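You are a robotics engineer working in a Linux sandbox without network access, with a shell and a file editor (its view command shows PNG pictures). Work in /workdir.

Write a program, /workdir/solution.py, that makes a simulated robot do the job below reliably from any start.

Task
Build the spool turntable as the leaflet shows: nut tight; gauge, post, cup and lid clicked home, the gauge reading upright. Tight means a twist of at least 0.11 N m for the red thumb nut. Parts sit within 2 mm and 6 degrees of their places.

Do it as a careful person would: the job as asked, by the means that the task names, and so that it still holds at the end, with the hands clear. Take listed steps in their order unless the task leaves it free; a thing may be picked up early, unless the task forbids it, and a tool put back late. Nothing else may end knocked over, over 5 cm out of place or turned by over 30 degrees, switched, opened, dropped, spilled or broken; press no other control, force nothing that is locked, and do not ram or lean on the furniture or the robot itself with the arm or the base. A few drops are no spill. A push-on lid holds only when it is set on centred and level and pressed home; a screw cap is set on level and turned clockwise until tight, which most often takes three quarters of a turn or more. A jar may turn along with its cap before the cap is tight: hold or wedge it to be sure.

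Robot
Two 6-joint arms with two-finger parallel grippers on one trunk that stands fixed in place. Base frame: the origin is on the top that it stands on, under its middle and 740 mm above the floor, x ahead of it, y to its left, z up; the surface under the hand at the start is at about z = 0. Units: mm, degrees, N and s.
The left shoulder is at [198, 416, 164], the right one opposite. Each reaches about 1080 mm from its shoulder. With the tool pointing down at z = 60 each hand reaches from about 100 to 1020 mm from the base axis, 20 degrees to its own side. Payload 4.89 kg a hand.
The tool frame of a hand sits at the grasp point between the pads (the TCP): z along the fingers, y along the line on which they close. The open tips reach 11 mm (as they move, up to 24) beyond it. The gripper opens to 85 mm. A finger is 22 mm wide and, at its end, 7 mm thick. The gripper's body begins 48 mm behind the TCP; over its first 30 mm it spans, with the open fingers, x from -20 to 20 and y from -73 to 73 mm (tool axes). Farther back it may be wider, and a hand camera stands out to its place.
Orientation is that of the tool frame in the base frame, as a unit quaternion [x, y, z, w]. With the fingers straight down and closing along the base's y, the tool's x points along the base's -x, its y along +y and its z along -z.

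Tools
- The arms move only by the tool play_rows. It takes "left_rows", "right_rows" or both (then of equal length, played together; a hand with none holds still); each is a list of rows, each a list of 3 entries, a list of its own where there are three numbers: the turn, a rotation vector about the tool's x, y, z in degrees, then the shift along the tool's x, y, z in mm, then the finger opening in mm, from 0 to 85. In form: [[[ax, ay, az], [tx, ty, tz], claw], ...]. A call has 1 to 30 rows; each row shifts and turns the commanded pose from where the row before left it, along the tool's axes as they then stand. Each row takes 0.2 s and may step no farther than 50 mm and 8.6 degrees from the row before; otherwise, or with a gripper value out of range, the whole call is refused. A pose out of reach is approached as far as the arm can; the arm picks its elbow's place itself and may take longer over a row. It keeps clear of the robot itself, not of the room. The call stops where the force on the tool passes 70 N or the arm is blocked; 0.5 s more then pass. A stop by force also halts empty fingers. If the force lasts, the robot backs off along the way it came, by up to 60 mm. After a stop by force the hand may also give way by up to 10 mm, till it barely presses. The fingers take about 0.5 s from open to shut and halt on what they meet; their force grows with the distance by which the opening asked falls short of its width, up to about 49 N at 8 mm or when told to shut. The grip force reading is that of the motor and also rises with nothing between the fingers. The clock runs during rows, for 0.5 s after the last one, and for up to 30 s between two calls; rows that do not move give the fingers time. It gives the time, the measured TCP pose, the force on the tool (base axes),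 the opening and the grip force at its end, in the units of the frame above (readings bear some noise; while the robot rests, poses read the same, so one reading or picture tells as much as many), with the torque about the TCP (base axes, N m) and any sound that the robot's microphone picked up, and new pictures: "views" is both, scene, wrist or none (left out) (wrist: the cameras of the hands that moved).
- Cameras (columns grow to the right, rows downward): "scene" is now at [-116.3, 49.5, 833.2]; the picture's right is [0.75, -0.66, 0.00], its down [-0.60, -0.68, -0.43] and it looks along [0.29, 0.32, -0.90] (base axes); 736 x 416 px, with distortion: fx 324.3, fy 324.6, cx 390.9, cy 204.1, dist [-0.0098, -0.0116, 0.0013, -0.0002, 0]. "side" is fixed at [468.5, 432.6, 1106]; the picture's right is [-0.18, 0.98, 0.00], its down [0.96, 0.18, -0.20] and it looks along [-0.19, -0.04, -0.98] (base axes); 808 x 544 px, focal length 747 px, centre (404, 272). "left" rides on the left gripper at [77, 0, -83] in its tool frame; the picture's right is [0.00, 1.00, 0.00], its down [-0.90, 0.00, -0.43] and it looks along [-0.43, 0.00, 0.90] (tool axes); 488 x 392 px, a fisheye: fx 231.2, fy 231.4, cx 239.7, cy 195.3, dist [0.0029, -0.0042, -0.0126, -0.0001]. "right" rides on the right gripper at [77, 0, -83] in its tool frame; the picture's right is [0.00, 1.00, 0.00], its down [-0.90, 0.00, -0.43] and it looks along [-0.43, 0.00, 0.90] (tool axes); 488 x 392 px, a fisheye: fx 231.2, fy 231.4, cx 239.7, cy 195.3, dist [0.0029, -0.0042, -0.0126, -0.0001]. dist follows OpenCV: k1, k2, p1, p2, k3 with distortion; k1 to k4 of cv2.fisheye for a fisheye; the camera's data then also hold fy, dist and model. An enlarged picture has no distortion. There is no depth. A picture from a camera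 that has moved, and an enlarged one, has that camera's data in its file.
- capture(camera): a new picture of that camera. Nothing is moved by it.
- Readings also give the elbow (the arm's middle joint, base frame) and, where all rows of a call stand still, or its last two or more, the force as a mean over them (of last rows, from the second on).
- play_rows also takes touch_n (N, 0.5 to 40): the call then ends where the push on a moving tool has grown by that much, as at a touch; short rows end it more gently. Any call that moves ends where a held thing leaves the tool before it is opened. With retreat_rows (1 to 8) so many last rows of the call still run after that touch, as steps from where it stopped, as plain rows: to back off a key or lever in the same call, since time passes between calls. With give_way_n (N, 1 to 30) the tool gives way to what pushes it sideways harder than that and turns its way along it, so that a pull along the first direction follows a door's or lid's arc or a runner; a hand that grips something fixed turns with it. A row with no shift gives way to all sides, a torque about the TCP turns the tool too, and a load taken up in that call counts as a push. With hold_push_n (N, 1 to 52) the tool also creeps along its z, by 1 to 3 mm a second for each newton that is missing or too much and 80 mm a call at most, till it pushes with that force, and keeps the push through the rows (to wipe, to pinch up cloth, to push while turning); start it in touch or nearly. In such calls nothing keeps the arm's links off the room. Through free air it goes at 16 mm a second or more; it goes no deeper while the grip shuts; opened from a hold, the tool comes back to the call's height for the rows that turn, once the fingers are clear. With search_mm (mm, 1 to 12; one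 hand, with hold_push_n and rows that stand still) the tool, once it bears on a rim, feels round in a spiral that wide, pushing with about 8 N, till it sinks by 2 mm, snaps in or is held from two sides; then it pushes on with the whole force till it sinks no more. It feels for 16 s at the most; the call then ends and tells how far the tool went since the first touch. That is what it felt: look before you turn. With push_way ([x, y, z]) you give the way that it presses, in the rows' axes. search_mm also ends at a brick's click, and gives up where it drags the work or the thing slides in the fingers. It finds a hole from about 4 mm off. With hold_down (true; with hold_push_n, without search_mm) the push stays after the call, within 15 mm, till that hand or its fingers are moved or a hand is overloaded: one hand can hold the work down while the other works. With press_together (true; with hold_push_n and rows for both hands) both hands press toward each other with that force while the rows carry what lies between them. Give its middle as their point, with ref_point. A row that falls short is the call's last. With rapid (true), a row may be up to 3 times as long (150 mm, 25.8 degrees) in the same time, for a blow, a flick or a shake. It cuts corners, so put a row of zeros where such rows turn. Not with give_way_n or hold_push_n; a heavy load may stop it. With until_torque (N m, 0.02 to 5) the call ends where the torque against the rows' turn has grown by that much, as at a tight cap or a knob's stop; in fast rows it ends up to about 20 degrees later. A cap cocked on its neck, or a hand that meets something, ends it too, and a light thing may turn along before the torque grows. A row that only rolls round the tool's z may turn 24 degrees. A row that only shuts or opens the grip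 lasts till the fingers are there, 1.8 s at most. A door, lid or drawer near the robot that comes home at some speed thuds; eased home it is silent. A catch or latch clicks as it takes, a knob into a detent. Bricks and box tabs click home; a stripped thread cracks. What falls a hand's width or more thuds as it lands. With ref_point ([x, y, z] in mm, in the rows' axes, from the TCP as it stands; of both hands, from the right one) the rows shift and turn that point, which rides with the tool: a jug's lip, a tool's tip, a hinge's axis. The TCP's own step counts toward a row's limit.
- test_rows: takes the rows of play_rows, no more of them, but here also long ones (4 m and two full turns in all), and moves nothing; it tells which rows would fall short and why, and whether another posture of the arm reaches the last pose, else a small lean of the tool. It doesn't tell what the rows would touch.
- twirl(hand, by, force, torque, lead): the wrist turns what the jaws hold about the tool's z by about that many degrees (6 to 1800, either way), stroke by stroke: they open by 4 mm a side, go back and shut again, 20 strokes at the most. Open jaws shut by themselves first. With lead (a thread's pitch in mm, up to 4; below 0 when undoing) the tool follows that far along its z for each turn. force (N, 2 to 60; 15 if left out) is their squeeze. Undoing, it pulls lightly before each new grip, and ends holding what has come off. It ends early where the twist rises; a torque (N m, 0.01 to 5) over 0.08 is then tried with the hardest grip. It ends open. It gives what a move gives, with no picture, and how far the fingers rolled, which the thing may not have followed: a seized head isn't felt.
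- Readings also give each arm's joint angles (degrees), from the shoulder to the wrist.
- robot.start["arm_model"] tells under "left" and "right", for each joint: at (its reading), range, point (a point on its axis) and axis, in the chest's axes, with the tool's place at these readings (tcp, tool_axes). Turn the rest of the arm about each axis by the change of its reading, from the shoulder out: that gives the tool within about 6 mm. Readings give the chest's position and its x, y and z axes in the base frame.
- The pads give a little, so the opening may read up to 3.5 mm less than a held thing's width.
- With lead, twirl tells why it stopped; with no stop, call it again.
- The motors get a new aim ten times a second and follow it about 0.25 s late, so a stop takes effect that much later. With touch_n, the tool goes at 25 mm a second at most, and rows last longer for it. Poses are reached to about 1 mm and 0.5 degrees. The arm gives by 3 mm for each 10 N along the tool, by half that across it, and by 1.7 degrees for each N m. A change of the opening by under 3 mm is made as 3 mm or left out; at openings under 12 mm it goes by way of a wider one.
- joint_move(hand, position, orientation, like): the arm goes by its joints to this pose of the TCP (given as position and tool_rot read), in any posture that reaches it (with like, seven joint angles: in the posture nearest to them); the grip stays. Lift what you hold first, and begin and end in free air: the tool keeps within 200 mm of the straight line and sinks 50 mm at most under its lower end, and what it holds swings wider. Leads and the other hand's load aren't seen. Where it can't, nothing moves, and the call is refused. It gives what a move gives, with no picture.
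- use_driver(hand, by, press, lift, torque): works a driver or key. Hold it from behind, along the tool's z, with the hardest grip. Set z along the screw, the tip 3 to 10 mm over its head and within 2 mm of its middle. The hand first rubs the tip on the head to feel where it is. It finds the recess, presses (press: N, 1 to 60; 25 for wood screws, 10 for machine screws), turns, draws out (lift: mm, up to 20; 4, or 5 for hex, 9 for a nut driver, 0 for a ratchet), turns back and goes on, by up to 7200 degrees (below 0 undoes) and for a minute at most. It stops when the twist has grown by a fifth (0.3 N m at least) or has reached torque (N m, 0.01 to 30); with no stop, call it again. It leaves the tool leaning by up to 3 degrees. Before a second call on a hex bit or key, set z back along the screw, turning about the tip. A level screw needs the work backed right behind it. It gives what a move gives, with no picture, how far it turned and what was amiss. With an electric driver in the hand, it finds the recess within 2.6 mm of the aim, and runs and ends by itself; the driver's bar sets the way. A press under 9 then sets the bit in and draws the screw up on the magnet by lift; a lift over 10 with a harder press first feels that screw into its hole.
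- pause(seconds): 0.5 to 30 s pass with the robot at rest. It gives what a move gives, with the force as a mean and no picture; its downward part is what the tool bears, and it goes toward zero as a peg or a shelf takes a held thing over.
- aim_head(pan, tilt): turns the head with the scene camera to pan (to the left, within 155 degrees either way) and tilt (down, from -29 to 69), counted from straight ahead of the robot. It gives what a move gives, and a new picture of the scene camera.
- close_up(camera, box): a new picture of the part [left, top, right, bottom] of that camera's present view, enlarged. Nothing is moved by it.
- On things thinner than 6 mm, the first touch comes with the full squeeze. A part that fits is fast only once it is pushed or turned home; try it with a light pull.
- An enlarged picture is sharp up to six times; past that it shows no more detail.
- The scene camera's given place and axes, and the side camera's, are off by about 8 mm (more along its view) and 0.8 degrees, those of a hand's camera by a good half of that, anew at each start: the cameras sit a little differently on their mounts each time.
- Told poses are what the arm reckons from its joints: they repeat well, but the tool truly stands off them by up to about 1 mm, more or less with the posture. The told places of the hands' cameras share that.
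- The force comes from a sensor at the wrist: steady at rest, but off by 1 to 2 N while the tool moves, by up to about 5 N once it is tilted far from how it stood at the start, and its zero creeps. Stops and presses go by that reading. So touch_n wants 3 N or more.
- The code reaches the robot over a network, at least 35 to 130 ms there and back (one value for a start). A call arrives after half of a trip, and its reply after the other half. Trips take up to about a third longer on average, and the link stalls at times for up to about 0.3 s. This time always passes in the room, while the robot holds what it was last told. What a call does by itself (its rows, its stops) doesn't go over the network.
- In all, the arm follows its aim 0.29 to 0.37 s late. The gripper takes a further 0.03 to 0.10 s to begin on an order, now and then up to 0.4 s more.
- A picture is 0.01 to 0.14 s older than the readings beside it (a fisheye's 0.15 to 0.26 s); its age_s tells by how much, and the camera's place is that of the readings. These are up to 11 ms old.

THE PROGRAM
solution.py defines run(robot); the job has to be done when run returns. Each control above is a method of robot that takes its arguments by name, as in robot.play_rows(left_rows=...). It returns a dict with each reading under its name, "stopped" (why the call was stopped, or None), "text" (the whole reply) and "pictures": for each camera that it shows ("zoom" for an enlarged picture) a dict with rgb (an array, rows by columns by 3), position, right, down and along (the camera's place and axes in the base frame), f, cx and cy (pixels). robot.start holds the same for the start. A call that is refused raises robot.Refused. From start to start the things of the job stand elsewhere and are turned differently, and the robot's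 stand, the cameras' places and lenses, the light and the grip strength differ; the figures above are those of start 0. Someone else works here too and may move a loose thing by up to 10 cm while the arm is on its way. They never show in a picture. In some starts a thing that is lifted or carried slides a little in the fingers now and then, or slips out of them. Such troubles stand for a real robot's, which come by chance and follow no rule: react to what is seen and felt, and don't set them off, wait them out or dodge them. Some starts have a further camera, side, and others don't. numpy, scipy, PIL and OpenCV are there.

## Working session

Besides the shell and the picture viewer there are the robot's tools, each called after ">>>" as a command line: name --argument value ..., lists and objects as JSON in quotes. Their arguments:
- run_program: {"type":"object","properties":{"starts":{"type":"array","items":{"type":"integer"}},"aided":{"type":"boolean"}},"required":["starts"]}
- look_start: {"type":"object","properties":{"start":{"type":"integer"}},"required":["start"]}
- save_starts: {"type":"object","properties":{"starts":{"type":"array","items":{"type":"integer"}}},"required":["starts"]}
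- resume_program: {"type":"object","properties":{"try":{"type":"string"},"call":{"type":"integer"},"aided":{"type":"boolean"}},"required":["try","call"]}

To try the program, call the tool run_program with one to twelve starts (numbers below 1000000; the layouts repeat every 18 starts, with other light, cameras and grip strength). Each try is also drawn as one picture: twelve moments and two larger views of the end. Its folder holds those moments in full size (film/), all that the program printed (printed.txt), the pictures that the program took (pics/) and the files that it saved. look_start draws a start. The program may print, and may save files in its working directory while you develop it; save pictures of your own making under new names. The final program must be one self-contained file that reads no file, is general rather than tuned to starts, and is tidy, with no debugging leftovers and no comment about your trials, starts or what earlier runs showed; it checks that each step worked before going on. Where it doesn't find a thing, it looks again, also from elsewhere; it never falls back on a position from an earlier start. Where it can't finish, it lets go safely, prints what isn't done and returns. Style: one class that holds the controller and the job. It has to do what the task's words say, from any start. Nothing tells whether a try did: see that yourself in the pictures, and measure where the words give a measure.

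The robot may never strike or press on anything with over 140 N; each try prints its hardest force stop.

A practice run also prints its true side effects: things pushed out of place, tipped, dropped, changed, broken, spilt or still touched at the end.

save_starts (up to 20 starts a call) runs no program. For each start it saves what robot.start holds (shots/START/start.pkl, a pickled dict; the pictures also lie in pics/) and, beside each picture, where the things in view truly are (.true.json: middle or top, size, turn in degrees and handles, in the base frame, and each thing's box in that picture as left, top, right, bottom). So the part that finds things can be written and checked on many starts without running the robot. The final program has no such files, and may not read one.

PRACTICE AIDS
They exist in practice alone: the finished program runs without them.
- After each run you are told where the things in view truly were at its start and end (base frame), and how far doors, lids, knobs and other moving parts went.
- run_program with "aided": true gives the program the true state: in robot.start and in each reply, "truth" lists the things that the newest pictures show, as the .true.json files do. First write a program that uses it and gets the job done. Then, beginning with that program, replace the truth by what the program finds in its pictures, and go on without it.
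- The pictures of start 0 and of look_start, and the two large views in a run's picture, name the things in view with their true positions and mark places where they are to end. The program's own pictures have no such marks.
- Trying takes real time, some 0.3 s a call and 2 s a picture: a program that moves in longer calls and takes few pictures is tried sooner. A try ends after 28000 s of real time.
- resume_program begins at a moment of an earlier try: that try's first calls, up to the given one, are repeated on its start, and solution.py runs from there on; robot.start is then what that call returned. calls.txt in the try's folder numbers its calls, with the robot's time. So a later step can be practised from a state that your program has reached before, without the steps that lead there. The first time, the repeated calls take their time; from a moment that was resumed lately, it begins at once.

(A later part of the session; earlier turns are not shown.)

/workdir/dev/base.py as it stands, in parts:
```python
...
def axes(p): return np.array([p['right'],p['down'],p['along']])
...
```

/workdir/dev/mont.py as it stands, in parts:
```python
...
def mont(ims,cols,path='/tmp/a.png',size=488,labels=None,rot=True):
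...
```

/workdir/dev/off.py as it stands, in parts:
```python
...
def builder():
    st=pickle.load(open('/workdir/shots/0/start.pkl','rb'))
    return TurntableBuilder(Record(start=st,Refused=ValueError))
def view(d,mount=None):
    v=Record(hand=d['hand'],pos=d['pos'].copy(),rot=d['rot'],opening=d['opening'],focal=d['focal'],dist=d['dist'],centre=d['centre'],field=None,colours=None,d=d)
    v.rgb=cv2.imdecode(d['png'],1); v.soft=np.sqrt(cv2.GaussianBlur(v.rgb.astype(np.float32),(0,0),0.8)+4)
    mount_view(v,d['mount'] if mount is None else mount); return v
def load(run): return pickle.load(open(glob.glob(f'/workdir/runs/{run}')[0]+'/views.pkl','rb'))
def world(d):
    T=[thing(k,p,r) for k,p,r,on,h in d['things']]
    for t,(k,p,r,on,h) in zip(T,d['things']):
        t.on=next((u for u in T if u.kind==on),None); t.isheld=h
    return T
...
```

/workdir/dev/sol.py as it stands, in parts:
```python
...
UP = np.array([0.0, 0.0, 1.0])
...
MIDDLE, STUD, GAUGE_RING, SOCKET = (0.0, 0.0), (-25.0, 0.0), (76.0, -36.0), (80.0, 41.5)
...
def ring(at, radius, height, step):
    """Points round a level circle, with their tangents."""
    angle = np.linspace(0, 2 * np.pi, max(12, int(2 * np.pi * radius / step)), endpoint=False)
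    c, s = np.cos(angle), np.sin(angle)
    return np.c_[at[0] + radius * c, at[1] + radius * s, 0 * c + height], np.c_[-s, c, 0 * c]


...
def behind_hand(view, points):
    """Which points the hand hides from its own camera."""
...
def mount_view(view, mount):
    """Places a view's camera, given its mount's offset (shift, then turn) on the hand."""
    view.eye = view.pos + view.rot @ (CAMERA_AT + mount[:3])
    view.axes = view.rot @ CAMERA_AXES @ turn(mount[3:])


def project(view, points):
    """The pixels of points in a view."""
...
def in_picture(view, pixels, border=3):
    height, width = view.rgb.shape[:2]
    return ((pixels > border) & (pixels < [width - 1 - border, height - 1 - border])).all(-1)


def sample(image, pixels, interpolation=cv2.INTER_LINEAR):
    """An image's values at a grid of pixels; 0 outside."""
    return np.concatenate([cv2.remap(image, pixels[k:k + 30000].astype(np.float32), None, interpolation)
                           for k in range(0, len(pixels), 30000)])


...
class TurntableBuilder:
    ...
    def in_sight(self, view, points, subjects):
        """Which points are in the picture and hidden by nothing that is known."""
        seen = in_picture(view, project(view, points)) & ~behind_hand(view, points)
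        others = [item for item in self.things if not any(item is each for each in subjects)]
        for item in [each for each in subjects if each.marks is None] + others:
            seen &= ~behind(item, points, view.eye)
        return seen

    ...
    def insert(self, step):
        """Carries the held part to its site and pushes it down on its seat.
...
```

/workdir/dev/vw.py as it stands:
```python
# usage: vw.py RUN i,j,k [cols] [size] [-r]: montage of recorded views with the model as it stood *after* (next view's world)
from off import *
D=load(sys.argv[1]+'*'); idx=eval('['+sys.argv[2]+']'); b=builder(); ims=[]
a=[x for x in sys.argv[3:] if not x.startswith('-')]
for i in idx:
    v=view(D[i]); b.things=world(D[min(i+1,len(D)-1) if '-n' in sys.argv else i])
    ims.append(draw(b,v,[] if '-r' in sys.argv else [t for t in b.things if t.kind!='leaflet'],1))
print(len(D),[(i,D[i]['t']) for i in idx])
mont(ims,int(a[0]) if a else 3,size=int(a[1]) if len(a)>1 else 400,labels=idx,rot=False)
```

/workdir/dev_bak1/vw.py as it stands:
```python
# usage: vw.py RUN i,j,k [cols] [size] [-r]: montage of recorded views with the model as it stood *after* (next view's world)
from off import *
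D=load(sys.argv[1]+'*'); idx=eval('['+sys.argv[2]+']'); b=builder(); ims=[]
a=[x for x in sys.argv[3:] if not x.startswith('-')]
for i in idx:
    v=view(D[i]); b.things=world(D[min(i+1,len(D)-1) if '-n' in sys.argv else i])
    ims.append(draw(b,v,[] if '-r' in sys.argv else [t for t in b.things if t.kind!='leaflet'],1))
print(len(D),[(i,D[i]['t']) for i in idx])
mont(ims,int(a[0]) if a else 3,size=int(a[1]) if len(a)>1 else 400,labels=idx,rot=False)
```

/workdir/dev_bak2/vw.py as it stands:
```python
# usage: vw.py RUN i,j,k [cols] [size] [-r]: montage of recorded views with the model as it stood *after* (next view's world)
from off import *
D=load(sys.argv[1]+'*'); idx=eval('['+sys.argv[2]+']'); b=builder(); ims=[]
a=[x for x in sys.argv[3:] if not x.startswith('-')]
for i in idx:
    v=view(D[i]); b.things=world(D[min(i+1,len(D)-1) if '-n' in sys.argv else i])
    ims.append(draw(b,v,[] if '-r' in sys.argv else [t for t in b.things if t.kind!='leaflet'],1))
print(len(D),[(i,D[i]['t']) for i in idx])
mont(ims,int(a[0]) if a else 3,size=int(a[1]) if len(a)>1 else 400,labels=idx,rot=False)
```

```bash
cd /workdir/dev; sed -n 330,634p p1_geometry.py; cat off.py
```

```text
    tilts = [15, 30] if kind in DISCS else [25, 60, 90] if kind in REVERSIBLE else [25, 60, 90, 120, 155]
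    spins = [tilt * np.array([cos(radians(a)), sin(radians(a)), 0])
             for tilt in tilts for a in range(0, 360, 30 if tilt == 90 else 60)]
    return [(0, 0, 0)] + spins + [(180, 0, 0)] * (kind not in REVERSIBLE + DISCS)


def unsteadiness(part, rot):
    """How poorly a part ends up if let go in this orientation: under 1 if it is sure to
    stand, 1.5 if it lies on its side, more if it may end upside down."""
    tilt = tilt_of(rot)
    tilt = min(tilt, 180 - tilt) if part.kind in REVERSIBLE else tilt
    steady = degrees(atan2(part.shape.reach, part.shape.top / 2))
    return min(tilt / (0.75 * steady), 1.5 + abs(tilt - 90) / (90 - steady))


def move_together(things, shift, spin):
    """Turns the things about the first one's origin, then shifts them."""
    pivot = things[0].pos.copy()
    for each in things:
        each.pos = pivot + spin @ (each.pos - pivot) + shift
        each.rot = spin @ each.rot


def gaps(item, points):
    """The distances of points from a thing; below 0 inside it."""
    local = (points - item.pos) @ item.rot
    solids = [(np.linalg.norm(local[..., :2] - d.at, axis=-1) - d.radius, d)
              for d in item.shape.drums if d.radius]
    plate = item.shape.plate
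    if plate:
        edge = np.abs(local[..., :2]) - plate.half + plate.corner
        solids.append((np.linalg.norm(np.maximum(edge, 0), axis=-1)
                       + np.minimum(edge.max(-1), 0) - plate.corner, plate))
    nearest = np.inf
    for beside, solid in solids:
        over = np.maximum(local[..., 2] - solid.top, solid.bottom - local[..., 2])
        outside = np.hypot(np.maximum(beside, 0), np.maximum(over, 0))
        nearest = np.minimum(nearest, outside + np.minimum(np.maximum(beside, over), 0))
    return nearest


def ring(at, radius, height, step):
    """Points round a level circle, with their tangents."""
    angle = np.linspace(0, 2 * np.pi, max(12, int(2 * np.pi * radius / step)), endpoint=False)
    c, s = np.cos(angle), np.sin(angle)
    return np.c_[at[0] + radius * c, at[1] + radius * s, 0 * c + height], np.c_[-s, c, 0 * c]


def skin(form):
    """Points on the underside and round the rims of a round part, in its own axes."""
    widest = max(form.drums, key=lambda d: d.radius)
    rims = [(radius, 0) for radius in np.arange(widest.radius, 0, -9)]
    rims += [(d.radius, d.top) for d in form.drums if d.radius]
    return np.vstack([ring(MIDDLE, radius, height, 8)[0] for radius, height in rims])


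def line(first, second, step):
    """Points along a straight edge, short of its ends, with their tangents."""
    first, second = np.array(first, float), np.array(second, float)
    length = np.linalg.norm(second - first)
    count = max(1, int(length / step))
    points = first + (np.arange(count)[:, None] + 0.5) / count * (second - first)
    return points, np.tile((second - first) / length, (count, 1))


def edges(item, eye, step):
    """Points and tangents of the rims and outlines that a thing may show to an eye."""
    if item.marks is not None:
        return item.marks[0] @ item.rot.T + item.pos, item.marks[1] @ item.rot.T
    eye = (eye - item.pos) @ item.rot
    found = []
    if item.kind == "ball":
        points, tangents = ring((0, 0), BALL_RADIUS, 0, step / 2)
        facing = Rotation.align_vectors([eye - BALL_RADIUS * UP], [UP])[0]
        found.append((facing.apply(points) + BALL_RADIUS * UP, facing.apply(tangents)))
    for d in item.shape.drums if item.kind != "ball" else ():
        rims = {(d.radius - d.bevel, d.top), (d.radius, d.top - d.bevel), (d.radius, d.bottom),
                (d.bore + d.funnel, d.top), (d.bore, d.top - d.funnel)}
        found += [ring(d.at, radius, height, step) for radius, height in sorted(rims) if radius]
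        way = eye[:2] - d.at
        if d.top - d.bottom > 4 and np.linalg.norm(way) > d.radius + 1:
            for sign in (-1, 1):
                angle = atan2(way[1], way[0]) + sign * acos(d.radius / np.linalg.norm(way))
                x, y = d.at + d.radius * np.array([cos(angle), sin(angle)])
                found.append(line((x, y, d.bottom), (x, y, d.top - d.bevel), step / 2))
    plate = item.shape.plate
    if plate:
        for axis, sign in product((0, 1), (-1, 1)):
            ends = np.zeros((2, 3))
            ends[:, axis] = sign * plate.half[axis]
            ends[:, 1 - axis] = np.array([-1, 1]) * (plate.half[1 - axis] - plate.corner)
            side_seen = plate.bottom == 0 and sign * eye[axis] > plate.half[axis]
            found.append(line(*(ends + (0 if side_seen else plate.top) * UP), step))
    points, tangents = (np.vstack(each) for each in zip(*found))
    return points @ item.rot.T + item.pos, tangents @ item.rot.T


def behind_box(points, eye, low, high):
    """Which points an upright box hides from an eye."""
    way = eye - points + 1e-9
    first, second = (np.array(low) - points) / way, (np.array(high) - points) / way
    enter, leave = np.minimum(first, second).max(1), np.maximum(first, second).min(1)
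    return np.maximum(enter, 0) < np.minimum(leave, 1)


def behind(item, points, eye):
    """Which points a thing hides from an eye."""
    points, eye = (points - item.pos) @ item.rot, (eye - item.pos) @ item.rot
    way = eye - points + 1e-9
    hidden = np.zeros(len(points), bool)
    for d in item.shape.drums:
        if d.radius and item.kind != "ball":
            ends = (np.array([[d.bottom + 0.1], [d.top - d.bevel - 0.1]]) - points[:, 2]) / way[:, 2]
            enter, leave = np.maximum(ends.min(0), 0), np.minimum(ends.max(0), 1)
            start, run = points[:, :2] - d.at, way[:, :2]
            closest = np.clip(-(start * run).sum(1) / (run * run).sum(1), enter, leave)
            near, far = (np.linalg.norm(start + t[:, None] * run, axis=1) for t in (closest, leave))
            hidden |= (enter < leave) & (near < d.radius - 0.1) & (far > d.bore + d.funnel)
    plate = item.shape.plate
    if plate and plate.top > plate.bottom:
        hidden |= behind_box(points, eye, (*(1 - plate.half), plate.bottom),
                             (*(plate.half - 1), plate.top - 0.5))
    return hidden


def behind_hand(view, points):
    """Which points the hand hides from its own camera."""
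    points, eye = (points - view.pos) @ view.rot, (view.eye - view.pos) @ view.rot
    inner, tip = view.opening / 2, tip_length(view.opening)
    hidden = behind_box(points, eye, (-40, -75, -200), (28, 75, -42))
    for flip in ([1, 1, 1], [1, -1, 1]):
        for low, high in (((-12, inner - 1, -48), (12, inner + 9, tip + 1)),
                          ((-15, inner - 1, -48), (15, inner + 26, tip - 22)),
                          ((-20, 3, -60), (20, inner + 45, tip - 40))):
            hidden |= behind_box(points * flip, eye * flip, low, high)
    return hidden


# --------------------------------------------------------------------------- pictures


def mount_view(view, mount):
    """Places a view's camera, given its mount's offset (shift, then turn) on the hand."""
    view.eye = view.pos + view.rot @ (CAMERA_AT + mount[:3])
    view.axes = view.rot @ CAMERA_AXES @ turn(mount[3:])


def project(view, points):
    """The pixels of points in a view."""
    local = (points - view.eye) @ view.axes
    if view.dist is None:
        return local[..., :2] / np.maximum(local[..., 2:], 1) * view.focal + view.centre
    aside = np.maximum(np.linalg.norm(local[..., :2], axis=-1, keepdims=True), 1e-9)
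    angle = np.minimum(np.arctan2(aside, local[..., 2:]), 1.5)
    bent = angle * np.polyval([*view.dist[::-1], 1], angle ** 2)
    return local[..., :2] / aside * bent * view.focal + view.centre


def in_picture(view, pixels, border=3):
    height, width = view.rgb.shape[:2]
    return ((pixels > border) & (pixels < [width - 1 - border, height - 1 - border])).all(-1)


def sample(image, pixels, interpolation=cv2.INTER_LINEAR):
    """An image's values at a grid of pixels; 0 outside."""
    return np.concatenate([cv2.remap(image, pixels[k:k + 30000].astype(np.float32), None, interpolation)
                           for k in range(0, len(pixels), 30000)])


def edge_field(view):
    """For each pixel: how clearly an edge runs there, and its doubled direction."""
    if view.field is None:
        dx, dy = (cv2.Sobel(view.soft, -1, *order) / 8 for order in ((1, 0), (0, 1)))
        xx, yy, xy = (dx * dx).sum(2), (dy * dy).sum(2), (dx * dy).sum(2)
        view.noise = float(np.sqrt(np.percentile(xx + yy, 30))) + 0.003
        view.field = np.dstack([xx - yy, 2 * xy]) / (xx + yy + (5 * view.noise) ** 2)[..., None]
    return view.field


def sharpness(view, item):
    """To how many pixels the edges of a thing can be matched."""
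    return max(0.8, 0.2 * view.focal[0] / np.linalg.norm(item.pos - view.eye))


def edge_agreement(view, pixels, normals, blur):
    """How well each row of pixels lies on edges with these normals: 0 by chance, 1 at best."""
    field = sample(cv2.GaussianBlur(edge_field(view), (0, 0), blur), pixels)
    doubled = np.c_[normals[:, 0] ** 2 - normals[:, 1] ** 2, 2 * normals.prod(1)]
    return field.reshape(len(pixels), -1) @ doubled.astype(np.float32).ravel() / len(normals)


def nearest_edges(view, pixels, normals, span):
    """The offsets along the normals to the strongest edges nearby, and which were found."""
    edge_field(view)
    offsets = np.arange(-span - 1, span + 1.01, 0.5)
    across = pixels[:, None] + normals[:, None] * offsets[:, None]
    along = normals[:, None, ::-1] * [-1, 1]
    profile = sum(sample(view.soft, across + k * along, cv2.INTER_CUBIC) for k in (-1.2, 0, 1.2)) / 3
    slope = np.linalg.norm(profile[:, 2:] - profile[:, :-2], axis=2)
    peak = np.clip(slope.argmax(1), 1, slope.shape[1] - 2)
    before, at, after = (slope[np.arange(len(peak)), peak + k] for k in (-1, 0, 1))
    exact = offsets[peak + 1] + 0.25 * (before - after) / np.minimum(before - 2 * at + after, -1e-6)
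    return exact, (at >= before) & (at >= after) & (at > 3 * view.noise)


def robust_step(slopes, misses, scale, stiffness):
    """The change of the unknowns that best removes the misses, with outliers played down."""
    step = np.zeros(slopes.shape[1])
    for _ in range(6):
        weighted = slopes.T / (1 + ((misses - slopes @ step) / scale) ** 2)
        step = np.linalg.solve(weighted @ slopes + np.diag(stiffness), weighted @ misses)
    return step


def figures_on_top(view, gauge):
    """How far the ink on the gauge's display lies toward its upper edge, where the bold
    figures are: below 0 if the gauge is in truth turned by half a turn."""
    x, y = np.meshgrid(np.arange(-14, 14.1, 0.25), np.arange(-9, 9.1, 0.25))
    face = np.dstack([x, y, 0 * x + gauge.shape.top]) @ gauge.rot.T + gauge.pos
    shade = np.log(sample(view.soft[..., 1], project(view, face)) + 1)
    ink = cv2.morphologyEx(shade, cv2.MORPH_BLACKHAT, np.ones((13, 13)))
    return float((ink * y).sum() / (ink.sum() + 1e-9))


def marks_on(view, part):
    """Points and tangents, in a part's axes, of the sharp edges that an enlarged picture
    shows on it. They tell a slide in the fingers better than the model's edges do."""
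    field = edge_field(view)
    dx, dy = (np.int16(cv2.Sobel(view.soft, -1, *order) * 8 / view.noise) for order in ((1, 0), (0, 1)))
    pixels = np.argwhere(cv2.Canny(dx, dy, 500, 900, L2gradient=True))[:, ::-1]
    pixels = pixels[::len(pixels) // 2500 + 1]
    rays = np.c_[(pixels - view.centre) / view.focal, np.ones(len(pixels))] @ view.axes.T
    depths = (middle_of(part) - view.eye) @ view.axes[:, 2] + np.linspace(-1, 1, 160) * part.shape.span
    spots = view.eye + rays[:, None] * depths[:, None]
    if part.kind == "ball":
        hits = np.linalg.norm(spots - part.pos - BALL_RADIUS * part.rot[:, 2], axis=2) < BALL_RADIUS + 0.3
    else:
        hits = gaps(part, spots) < 0.5
    points = spots[np.arange(len(spots)), hits.argmax(1)]
    doubled = field[pixels[:, 1], pixels[:, 0]]
    angles = np.arctan2(doubled[:, 1], doubled[:, 0]) / 2
    tangents = np.c_[-np.sin(angles), np.cos(angles)] @ view.axes[:, :2].T
    kept = hits.any(1) & ~behind_hand(view, points)
    return (points[kept] - part.pos) @ part.rot, tangents[kept] @ part.rot


def gleams(view, ball):
    """Whether a mirror ball is there: it shows the bright room beside the dark hand."""
    middle = ball.pos + BALL_RADIUS * UP
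    spread = np.array(list(product(np.linspace(-3.2, 3.2, 25), repeat=2))) @ view.axes[:, :2].T
    light = sample(view.soft, project(view, middle + spread)[None]).max(2) ** 2
    return np.percentile(light, 99) > 2.6 * np.percentile(light, 1)


def colour_mask(view, colour):
    """1 at the pixels that are nearer to this colour than to any other known one."""
    if view.colours is None:
        red, green, blue = cv2.split(np.log(view.soft ** 2 + 4))
        tint = np.dstack([red - green, blue - green, green])
        mat = (tint[..., 0] < -0.08) & (tint[..., 1] < 0.02) & (tint[..., :2].sum(2) < -0.2)
        tint -= np.median(tint[mat], axis=0) if mat.mean() > 0.02 else (-0.23, -0.14, 4.9)
        view.colours = np.argmin([(((tint - known) * (1, 1, 0.25)) ** 2).sum(2)
                                  for _, known in COLOURS], axis=0)
    return np.array([name == colour for name, _ in COLOURS], np.float32)[view.colours]


def likely_places(view, kind, around, reach):
    """Things of a kind wherever the mat round a point shows a patch of their colour and
    size, each with how well the patch suits."""
    form = SHAPES[kind]
    cell, border = (4.0, 12.0) if form.reach > 30 else (1.5, 6.0)
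    face = form.plate if form.reach > 60 else max(form.drums, key=lambda d: d.radius)
    steps = np.arange(-reach - form.reach, reach + form.reach, cell)
    ground = np.dstack([*np.meshgrid(around[0] + steps, around[1] + steps),
                        np.full((len(steps),) * 2, face.top)])
    pixels = project(view, ground)
    coloured, mat = (sample(colour_mask(view, name), pixels) for name in (form.colour, "mat"))
    size = int((1.3 * form.reach + border) / cell)
    offsets = np.dstack(np.meshgrid(*[np.arange(-size, size + 1) * cell] * 2))
    yaws = range(-40, 41, 5) if kind == "leaflet" else range(-180, 0, 9) if form.reach > 60 else [0]
    scores = []
    for yaw in yaws:
        local = offsets @ turn([0, 0, yaw])[:2, :2]
        if kind == "leaflet":
            outside = np.maximum(-local[..., 0], np.abs(local[..., 1]) - face.half[1])
            outside[local[..., 0] > 20] = np.inf
        elif face is form.plate:
            outside = (np.abs(local) - face.half).max(2)
        else:
            outside = np.linalg.norm(local, axis=2) - face.radius
            outside[outside < face.bore - face.radius] = np.inf
        inside, rim = outside < 0, (outside > 1) & (outside < 1 + border)
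        scores.append(np.prod([cv2.filter2D(image, -1, mask / mask.sum(), borderType=cv2.BORDER_CONSTANT)
                               for image, mask in ((coloured, inside), (mat, rim))], axis=0))
    best, found = np.max(scores, axis=0), []
    while len(found) < 8 and best.max() > 0.25:
        row, column = np.unravel_index(best.argmax(), best.shape)
        item = thing(kind, [*ground[row, column, :2], 0],
                     turn([0, 0, yaws[np.argmax([score[row, column] for score in scores])]]))
        if kind == "leaflet":
            item.rot = item.rot @ turn([0, -LEAFLET_SLOPE, 0])
            item.pos += face.half[0] * item.rot[:, 0]
        found.append((float(best[row, column]), item))
        cv2.circle(best, (int(column), int(row)), int(max(form.reach, 20) / cell), 0, -1)
    return found
import sys,pickle,time,glob,re; sys.path.insert(0,'/workdir/dev')
from sol import *
import sol
from mont import mont
np.set_printoptions(precision=2,suppress=True,linewidth=220)
def builder():
    st=pickle.load(open('/workdir/shots/0/start.pkl','rb'))
    return TurntableBuilder(Record(start=st,Refused=ValueError))
def view(d,mount=None):
    v=Record(hand=d['hand'],pos=d['pos'].copy(),rot=d['rot'],opening=d['opening'],focal=d['focal'],dist=d['dist'],centre=d['centre'],field=None,colours=None,d=d)
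    v.rgb=cv2.imdecode(d['png'],1); v.soft=np.sqrt(cv2.GaussianBlur(v.rgb.astype(np.float32),(0,0),0.8)+4)
    mount_view(v,d['mount'] if mount is None else mount); return v
def load(run): return pickle.load(open(glob.glob(f'/workdir/runs/{run}')[0]+'/views.pkl','rb'))
def world(d):
    T=[thing(k,p,r) for k,p,r,on,h in d['things']]
    for t,(k,p,r,on,h) in zip(T,d['things']):
        t.on=next((u for u in T if u.kind==on),None); t.isheld=h
    return T
def draw(b,v,subjects,scale=1,col=(255,0,255),im=None,gain=True):
    if im is None:
        im=v.rgb.astype('f4'); im=np.clip(im*(230/np.percentile(im,99.5) if gain else 1),0,255).astype('u1')
        im=cv2.resize(im,None,fx=scale,fy=scale,interpolation=cv2.INTER_CUBIC)
    for s in subjects:
        P,px,n,_=b.outline(v,[s],ON_TABLE)
        for u in (px+.5)*scale-.5: cv2.circle(im,(int(round(u[0])),int(round(u[1]))),0 if scale<1.5 else 1,col,-1)
    return im
def truth(run,when='start'):
    pass
def snap(run,step):
    c,blob=pickle.load(open(glob.glob(f'/workdir/runs/{run}')[0]+'/snaps.pkl','rb'))[step]
    b=builder(); vars(b).update(pickle.loads(blob)); b.tried=[]
    for t in b.things: t.shape=SHAPES[t.kind]; t.marks=None
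    return b
```

```bash
cd /workdir/dev; python3 vw.py 034_start112 99,120,143,98 2 640 -r
```

```text
774 [(99, 717.6), (120, 851.0), (143, 986.8), (98, 713.0)]
```

View /tmp/a.png

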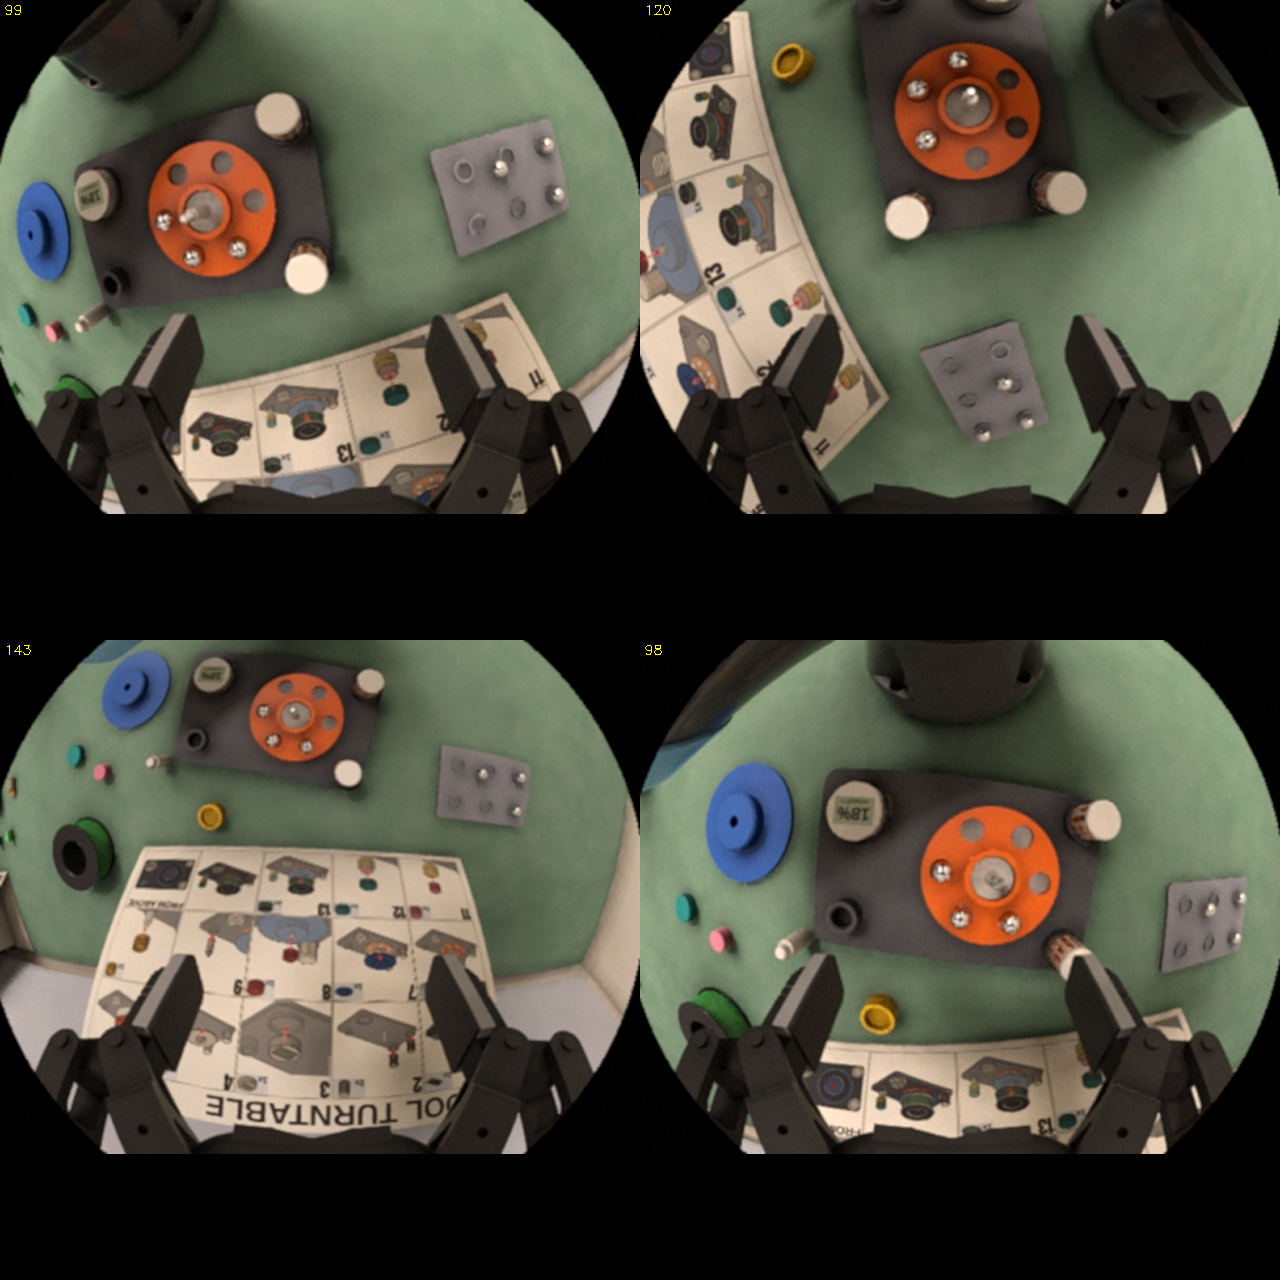

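```bash
cd /workdir/runs; for f in $(grep -l "slipped out" 0[2-3]*/log.txt); do echo == $f; grep -B3 -A14 "TROUBLE.*slipped out" $f | grep -v "^#[0-9]* test\|capture\|close_up\|^ \[" | cut -c1-190 | sed 's/ q\[[^]]*\]//; s/ T\[[^]]*\]//' | head -8; grep -A60 "TROUBLE.*slipped out" $f | grep "made out" | head -2 | cut -c1-150; done 2>/dev/null | head -70
```

```text
== 029_start123/log.txt
   NOTE #438 783s marks 384 0.89
#440 789.7 play_rows {'right_rows': '30 rows, claw 0.0'} -> [337.1, 316.4, 67.2] F[-0.4, 0.1, -0.4] w0.0 g31.3 stop=stopped 
   NOTE #440 790s TROUBLE the platter slipped out of the fingers
   NOTE     at mount_next:1785 > insert:1601 > take_aim:1584 > travel:809 > glide:712 > play:703 RuntimeError
#441 791.3 play_rows {'right_rows': '3 rows, claw 7.0'} -> [336.8, 316.2, 67.3] F[-0.6, 0.1, -0.8] w8.1 g0.1 stop=None right
#442 793.7 play_rows {'right_rows': '8 rows, claw 7.0'} -> [336.6, 316.0, 125.6] F[-0.3, 0.5, -0.8] w8.1 g0.0 stop=None righ
#444 799.6 play_rows {'right_rows': '25 rows, claw 85.0'} -> [291.7, 421.2, 149.1] F[-0.3, -0.2, -0.5] w85.1 g0.1 stop=None r
   NOTE #445 800s base 0.63 [-0.4   0.13 -0.04] [297.55 413.41   0.  ] -103.22
   NOTE #454 815s made out platter 0.13 [337.26 293.27  42.17] [0.35 0.51 0.79] [(0.13, 40), (0.08, 20), (0.08, 10), (0.07, 10), (0.06, 10)]
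   NOTE #460 829s made out platter 0.75 [338.4  274.82  15.45] [ 0.1  -0.27  0.96] [(0.75, 20), (0.74, 20), (0.47, 10), (0.44, 10), (0.41, 10)]
== 029_start128/log.txt
   NOTE #292 541s marks 675 0.88
#294 544.7 play_rows {'left_rows': '30 rows, claw 0.0'} -> [181.0, 750.2, 40.9] F[-0.7, 1.8, -0.2] w0.0 g37.8 stop=stopped 
   NOTE #294 545s TROUBLE the cage slipped out of the fingers
   NOTE     at mount_next:1785 > insert:1601 > take_aim:1584 > travel:809 > glide:712 > play:703 RuntimeError
#295 546.1 play_rows {'left_rows': '3 rows, claw 7.0'} -> [181.0, 750.0, 41.2] F[-0.7, 0.7, 0.7] w8.0 g0.4 stop=None left j
#296 548.8 play_rows {'left_rows': '10 rows, claw 7.0'} -> [181.3, 749.9, 124.7] F[0.2, 1.0, 0.2] w8.0 g0.0 stop=None left 
#298 555.6 play_rows {'left_rows': '30 rows, claw 85.0'} -> [279.6, 445.8, 146.0] F[0.9, 0.7, -0.2] w85.2 g0.1 stop=None l
#299 556.5 play_rows {'left_rows': '1 rows, claw 85.0'} -> [279.6, 445.8, 146.0] F[0.8, 0.4, 0.0] w85.2 g0.0 stop=None lef
   NOTE #310 574s made out cage 0.79 [168.88 767.8    0.08] [-0.  0.  1.] [(0.79, 0), (0.56, 0), (0.55, 0), (0.54, 0)]
   NOTE #808 1617s made out spool 0.58 [397.79 138.65   0.02] [-0.05  0.01  1.  ] [(0.58, 0), (-0.02, 30), (-0.11, 10), (-0.27, 10), (-1.07, 20)]
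== 034_start112/log.txt
   NOTE #375 698s grip ball 15.8 42.9 [-0.6  0.5  0.3] [1.34 0.61 1.  ]
#377 704.2 play_rows {'left_rows': '26 rows, claw 0.0'} -> [298.7, 501.8, 91.4] F[0.8, -0.1, 0.2] w0.0 g31.4 stop=stopped 
   NOTE #377 704s TROUBLE the ball slipped out of the fingers
   NOTE     at mount_next:1801 > insert:1618 > take_aim:1602 > travel:815 > glide:718 > play:709 RuntimeError
#378 705.9 play_rows {'left_rows': '3 rows, claw 7.0'} -> [298.6, 501.7, 91.3] F[0.9, 0.1, 0.0] w7.9 g0.0 stop=None left 
#379 707.9 play_rows {'left_rows': '6 rows, claw 7.0'} -> [298.5, 501.6, 125.1] F[1.1, 0.8, 0.1] w7.9 g0.0 stop=None left 
#381 713.0 play_rows {'left_rows': '20 rows, claw 85.0'} -> [279.8, 399.9, 145.8] F[0.7, 0.9, 0.4] w85.3 g0.0 stop=None lef
   NOTE #382 713s base 0.62 [0.31 0.4  0.08] [251.69 403.11   0.  ] -101.82
   NOTE #391 728s made out ball 0.08 [299.16 498.67   6.47] [np.False_, np.False_]
   NOTE #398 744s made out ball 0.07 [172.48 317.31   5.46] [np.False_, np.False_]
== 034_start122/log.txt
   NOTE #237 423s marks 683 0.93
#239 426.9 play_rows {'left_rows': '30 rows, claw 0.0'} -> [172.9, 701.7, 44.4] F[0.5, -0.3, 0.4] w0.0 g31.1 stop=stopped 
   NOTE #239 427s TROUBLE the cage slipped out of the fingers
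   NOTE     at mount_next:1801 > insert:1618 > take_aim:1602 > travel:815 > glide:718 > play:709 RuntimeError
#240 428.4 play_rows {'left_rows': '3 rows, claw 7.0'} -> [173.0, 701.6, 44.1] F[0.4, -0.4, 0.1] w8.1 g0.0 stop=None left jo
#241 431.1 play_rows {'left_rows': '10 rows, claw 7.0'} -> [173.0, 701.6, 124.8] F[0.9, -0.7, -0.4] w8.1 g0.1 stop=None le
#243 437.9 play_rows {'left_rows': '30 rows, claw 85.0'} -> [270.5, 415.9, 146.8] F[0.9, -0.3, -0.6] w85.1 g0.1 stop=None l
#244 438.8 play_rows {'left_rows': '1 rows, claw 85.0'} -> [270.5, 415.9, 146.8] F[0.8, -0.5, -0.7] w85.1 g0.1 stop=None l
   NOTE #255 456s made out cage 0.9 [155.7  724.01   0.24] [0. 0. 1.] [(0.9, 0), (0.64, 0), (0.63, 0), (0.62, 0), (0.61, 0)]
```

```bash
cd /workdir/dev; cat mont.py; cat > /tmp/balls.py <<'E'
from off import *
import glob
ims=[];labs=[]
for run in ['029_start120','029_start121','029_start123','029_start124','029_start127','034_start122','034_start125','034_start112']:
    D=load(run); got=0
    picks={'z':[],'w':[]}
    for i,d in enumerate(D[:260]):
        B=[t for t in d['things'] if t[0]=='ball' and not t[4]]
        if not B: continue
        picks['z' if d['dist'] is None else 'w'].append(i)
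    for key,n in (('z',3),('w',3)):
        cand=[]
        for i in picks[key]:
            d=D[i]
            v=Record(hand=d['hand'],pos=d['pos'],rot=d['rot'],focal=d['focal'],dist=d['dist'],centre=d['centre'],opening=d['opening']); mount_view(v,d['mount'])
            for t in d['things']:
                if t[0]=='ball' and not t[4] and d['hand']=='left' and (key=='w' or np.linalg.norm(t[1]-d['at'])<25) and not behind_hand(v,(t[1]+8*UP)[None])[0]:
                    px=project(v,t[1]+8*UP)
                    if key=='z' or (np.linalg.norm(px-d['centre'])<150): cand.append((i,t[1]))
        for k in np.linspace(0,len(cand)-1,n).astype(int) if cand else []:
            i,p=cand[k]; v=view(D[i])
            g=np.stack(np.meshgrid(*[np.linspace(-16,16,128)]*2),-1)@v.axes[:,:2].T+p+8*UP
            ims.append(sample(v.rgb,project(v,g),cv2.INTER_CUBIC)); labs.append(f'{run[-3:]}{key}{i}')
mont(ims,12,size=128,labels=labs,rot=False)
E
python3 /tmp/balls.py 2>&1 | tail -3 || true; cp /tmp/balls.py /workdir/dev/balls.py; python3 balls.py
```

```text
import numpy as np, cv2
from PIL import Image
def mont(ims,cols,path='/tmp/a.png',size=488,labels=None,rot=True):
    rows=(len(ims)+cols-1)//cols; W=np.zeros((rows*size,cols*size,3),np.uint8)
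    for j,im in enumerate(ims):
        if rot: im=im[::-1,::-1]
        s=size/max(im.shape[:2]); im=cv2.resize(np.ascontiguousarray(im),None,fx=s,fy=s,interpolation=cv2.INTER_AREA if s<1 else cv2.INTER_CUBIC)[:size,:size].copy()
        if labels: cv2.putText(im,str(labels[j]),(4,14),cv2.FONT_HERSHEY_SIMPLEX,.45,(255,255,0),1)
        W[(j//cols)*size:(j//cols)*size+im.shape[0],(j%cols)*size:(j%cols)*size+im.shape[1]]=im
    Image.fromarray(W).save(path)
  File "/tmp/balls.py", line 1, in <module>
    from off import *
ModuleNotFoundError: No module named 'off'
```

View /tmp/a.png

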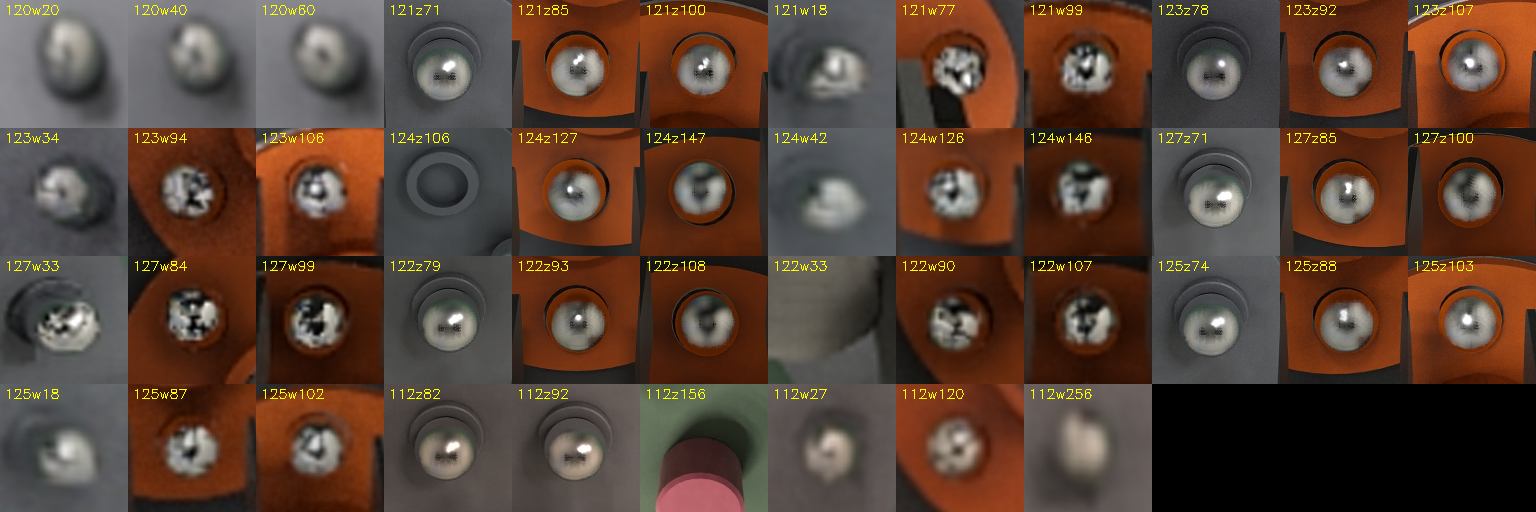

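```bash
cd /workdir/dev; cat ed.py; cat > shine_t.py <<'E'
from off import *
def shine(view, middles):
    rays = middles - view.eye
    first = np.cross(rays, view.axes[:, 1]); second = np.cross(rays, first)
    frame = np.stack([each / np.linalg.norm(each, axis=1, keepdims=True) for each in (first, second)], 1)
    white = view.soft.min(2) ** 2
    inner, outer = (sample(white, project(view, middles[:, None] + ring(MIDDLE, radius, 0, 9)[0][:, :2] @ frame)) for radius in (4, 10.5))
    return np.median(inner, 1) / (np.percentile(outer, 80, axis=1) + 1)
if __name__=='__main__':
  b=builder(); R={}
  for run in ['029_start120','029_start121','029_start123','029_start124','029_start127','034_start122','034_start125','034_start110','034_start120']:
    D=load(run)
    for i,d in enumerate(D[:200]):
        if d['hand']!='left': continue
        b.things=world(d); B=[t for t in b.things if t.kind=='ball' and not t.isheld]
        if not B: continue
        v=view(d); P=np.array([t.pos+8*UP for t in B]); 
        ok=b.in_sight(v,P+3*UP,B)&in_picture(v,project(v,P),25)&(np.linalg.norm(P-v.eye,axis=1)<(420 if d['dist'] is not None else 200))
        for t,p,o in zip(B,P,ok):
            if o and (d['dist'] is None or np.linalg.norm(project(v,p)-v.centre)<190):
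                g=np.array(list(product(np.arange(-4,4.1,1),repeat=2)))
                s=shine(v,p+np.c_[g,0*g[:,0]]).max()
                R.setdefault((t.on.kind if t.on else None,'z' if d['dist'] is None else 'w'),[]).append((s,run,i))
  for k,l in R.items():
    s=np.array([x[0] for x in l]); print(k,len(l),np.percentile(s,[0,2,10,50,90])); print('   ',[(round(float(a),2),r[-3:],i) for a,r,i in sorted(l)[:6]])
E
python3 shine_t.py
```

```text
def sub(f,*pairs):
    s=open('/workdir/dev/'+f).read()
    for a,b in pairs:
        assert s.count(a)==1,(f,a,s.count(a))
        s=s.replace(a,b)
    open('/workdir/dev/'+f,'w').write(s)
def between(f,a,b,new):
    s=open('/workdir/dev/'+f).read(); i=s.index(a); j=s.index(b,i) if b else len(s)
    open('/workdir/dev/'+f,'w').write(s[:i]+new+s[j:])
('tray', 'w') 302 [0.87 0.9  0.99 1.35 1.58]
    [(0.87, '120', 30), (0.88, '120', 50), (0.88, '120', 55), (0.9, '120', 55), (0.9, '120', 45), (0.9, '120', 60)]
('tray', 'z') 54 [0.99 1.42 1.54 1.64 1.97]
    [(0.99, '124', 106), (1.42, '120', 43), (1.47, '120', 121), (1.47, '127', 96), (1.51, '127', 81), (1.54, '127', 71)]
('base', 'w') 141 [2.39 3.   3.95 5.7  7.29]
    [(2.39, '127', 79), (2.9, '122', 82), (2.99, '124', 121), (3.0, '125', 100), (3.22, '121', 77), (3.35, '123', 84)]
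('base', 'z') 104 [3.18 3.37 4.03 5.2  6.13]
    [(3.18, '121', 78), (3.23, '123', 85), (3.36, '127', 78), (3.48, '124', 140), (3.57, '124', 122), (3.61, '125', 101)]
(None, 'z') 1 [2.03 2.03 2.03 2.03 2.03]
    [(2.03, '124', 118)]
```

```bash
cd /workdir/dev; python3 vw.py 029_start120 30,50,20,43 4 400 -r; cp /tmp/a.png /tmp/b.png; python3 - <<'E'
import sys; sys.path.insert(0,'/workdir/dev')
from shine_t import *
b=builder()
for run in ['029_start121','029_start123','029_start124','029_start127','034_start122','034_start125','034_start110','034_start120','034_start112']:
    D=load(run); S=[]
    for i,d in enumerate(D[:120]):
        if d['hand']!='left' or d['dist'] is None: continue
        b.things=world(d); B=[t for t in b.things if t.kind=='ball' and not t.isheld and t.on and t.on.kind=='tray']
        if not B: continue
        v=view(d); P=np.array([t.pos+8*UP for t in B]); 
        ok=b.in_sight(v,P+3*UP,B)&in_picture(v,project(v,P),25)&(np.linalg.norm(P-v.eye,axis=1)<420)
        g=np.array(list(product(np.arange(-4,4.1,1),repeat=2)))
        for p in P[ok]:
            if np.linalg.norm(project(v,p)-v.centre)<190: S.append((shine(v,p+np.c_[g,0*g[:,0]]).max(), (v.eye-p)[2]/np.linalg.norm(v.eye-p)))
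    S=np.array(S); print(run,len(S),np.percentile(S[:,0],[0,10,50]), 'steep:',np.sort(S[S[:,1]>.85,0])[:4],(S[:,1]>.85).sum())
E
```

```text
64 [(30, 248.7), (50, 423.5), (20, 164.0), (43, 363.2)]
029_start121 20 [1.37 1.4  1.5 ] steep: [] 0
029_start123 8 [1.15 1.23 1.64] steep: [1.15 1.5 ] 2
029_start124 38 [0.96 0.98 1.48] steep: [1.37 1.44 1.44 1.58] 7
029_start127 24 [1.28 1.31 1.41] steep: [] 0
034_start122 22 [1.32 1.35 1.46] steep: [] 0
034_start125 7 [1.46 1.47 1.51] steep: [] 0
034_start110 11 [1.36 1.37 1.46] steep: [] 0
034_start120 42 [1.24 1.26 1.33] steep: [] 0
034_start112 18 [1.35 1.36 1.45] steep: [1.41 1.5  1.55] 3
```

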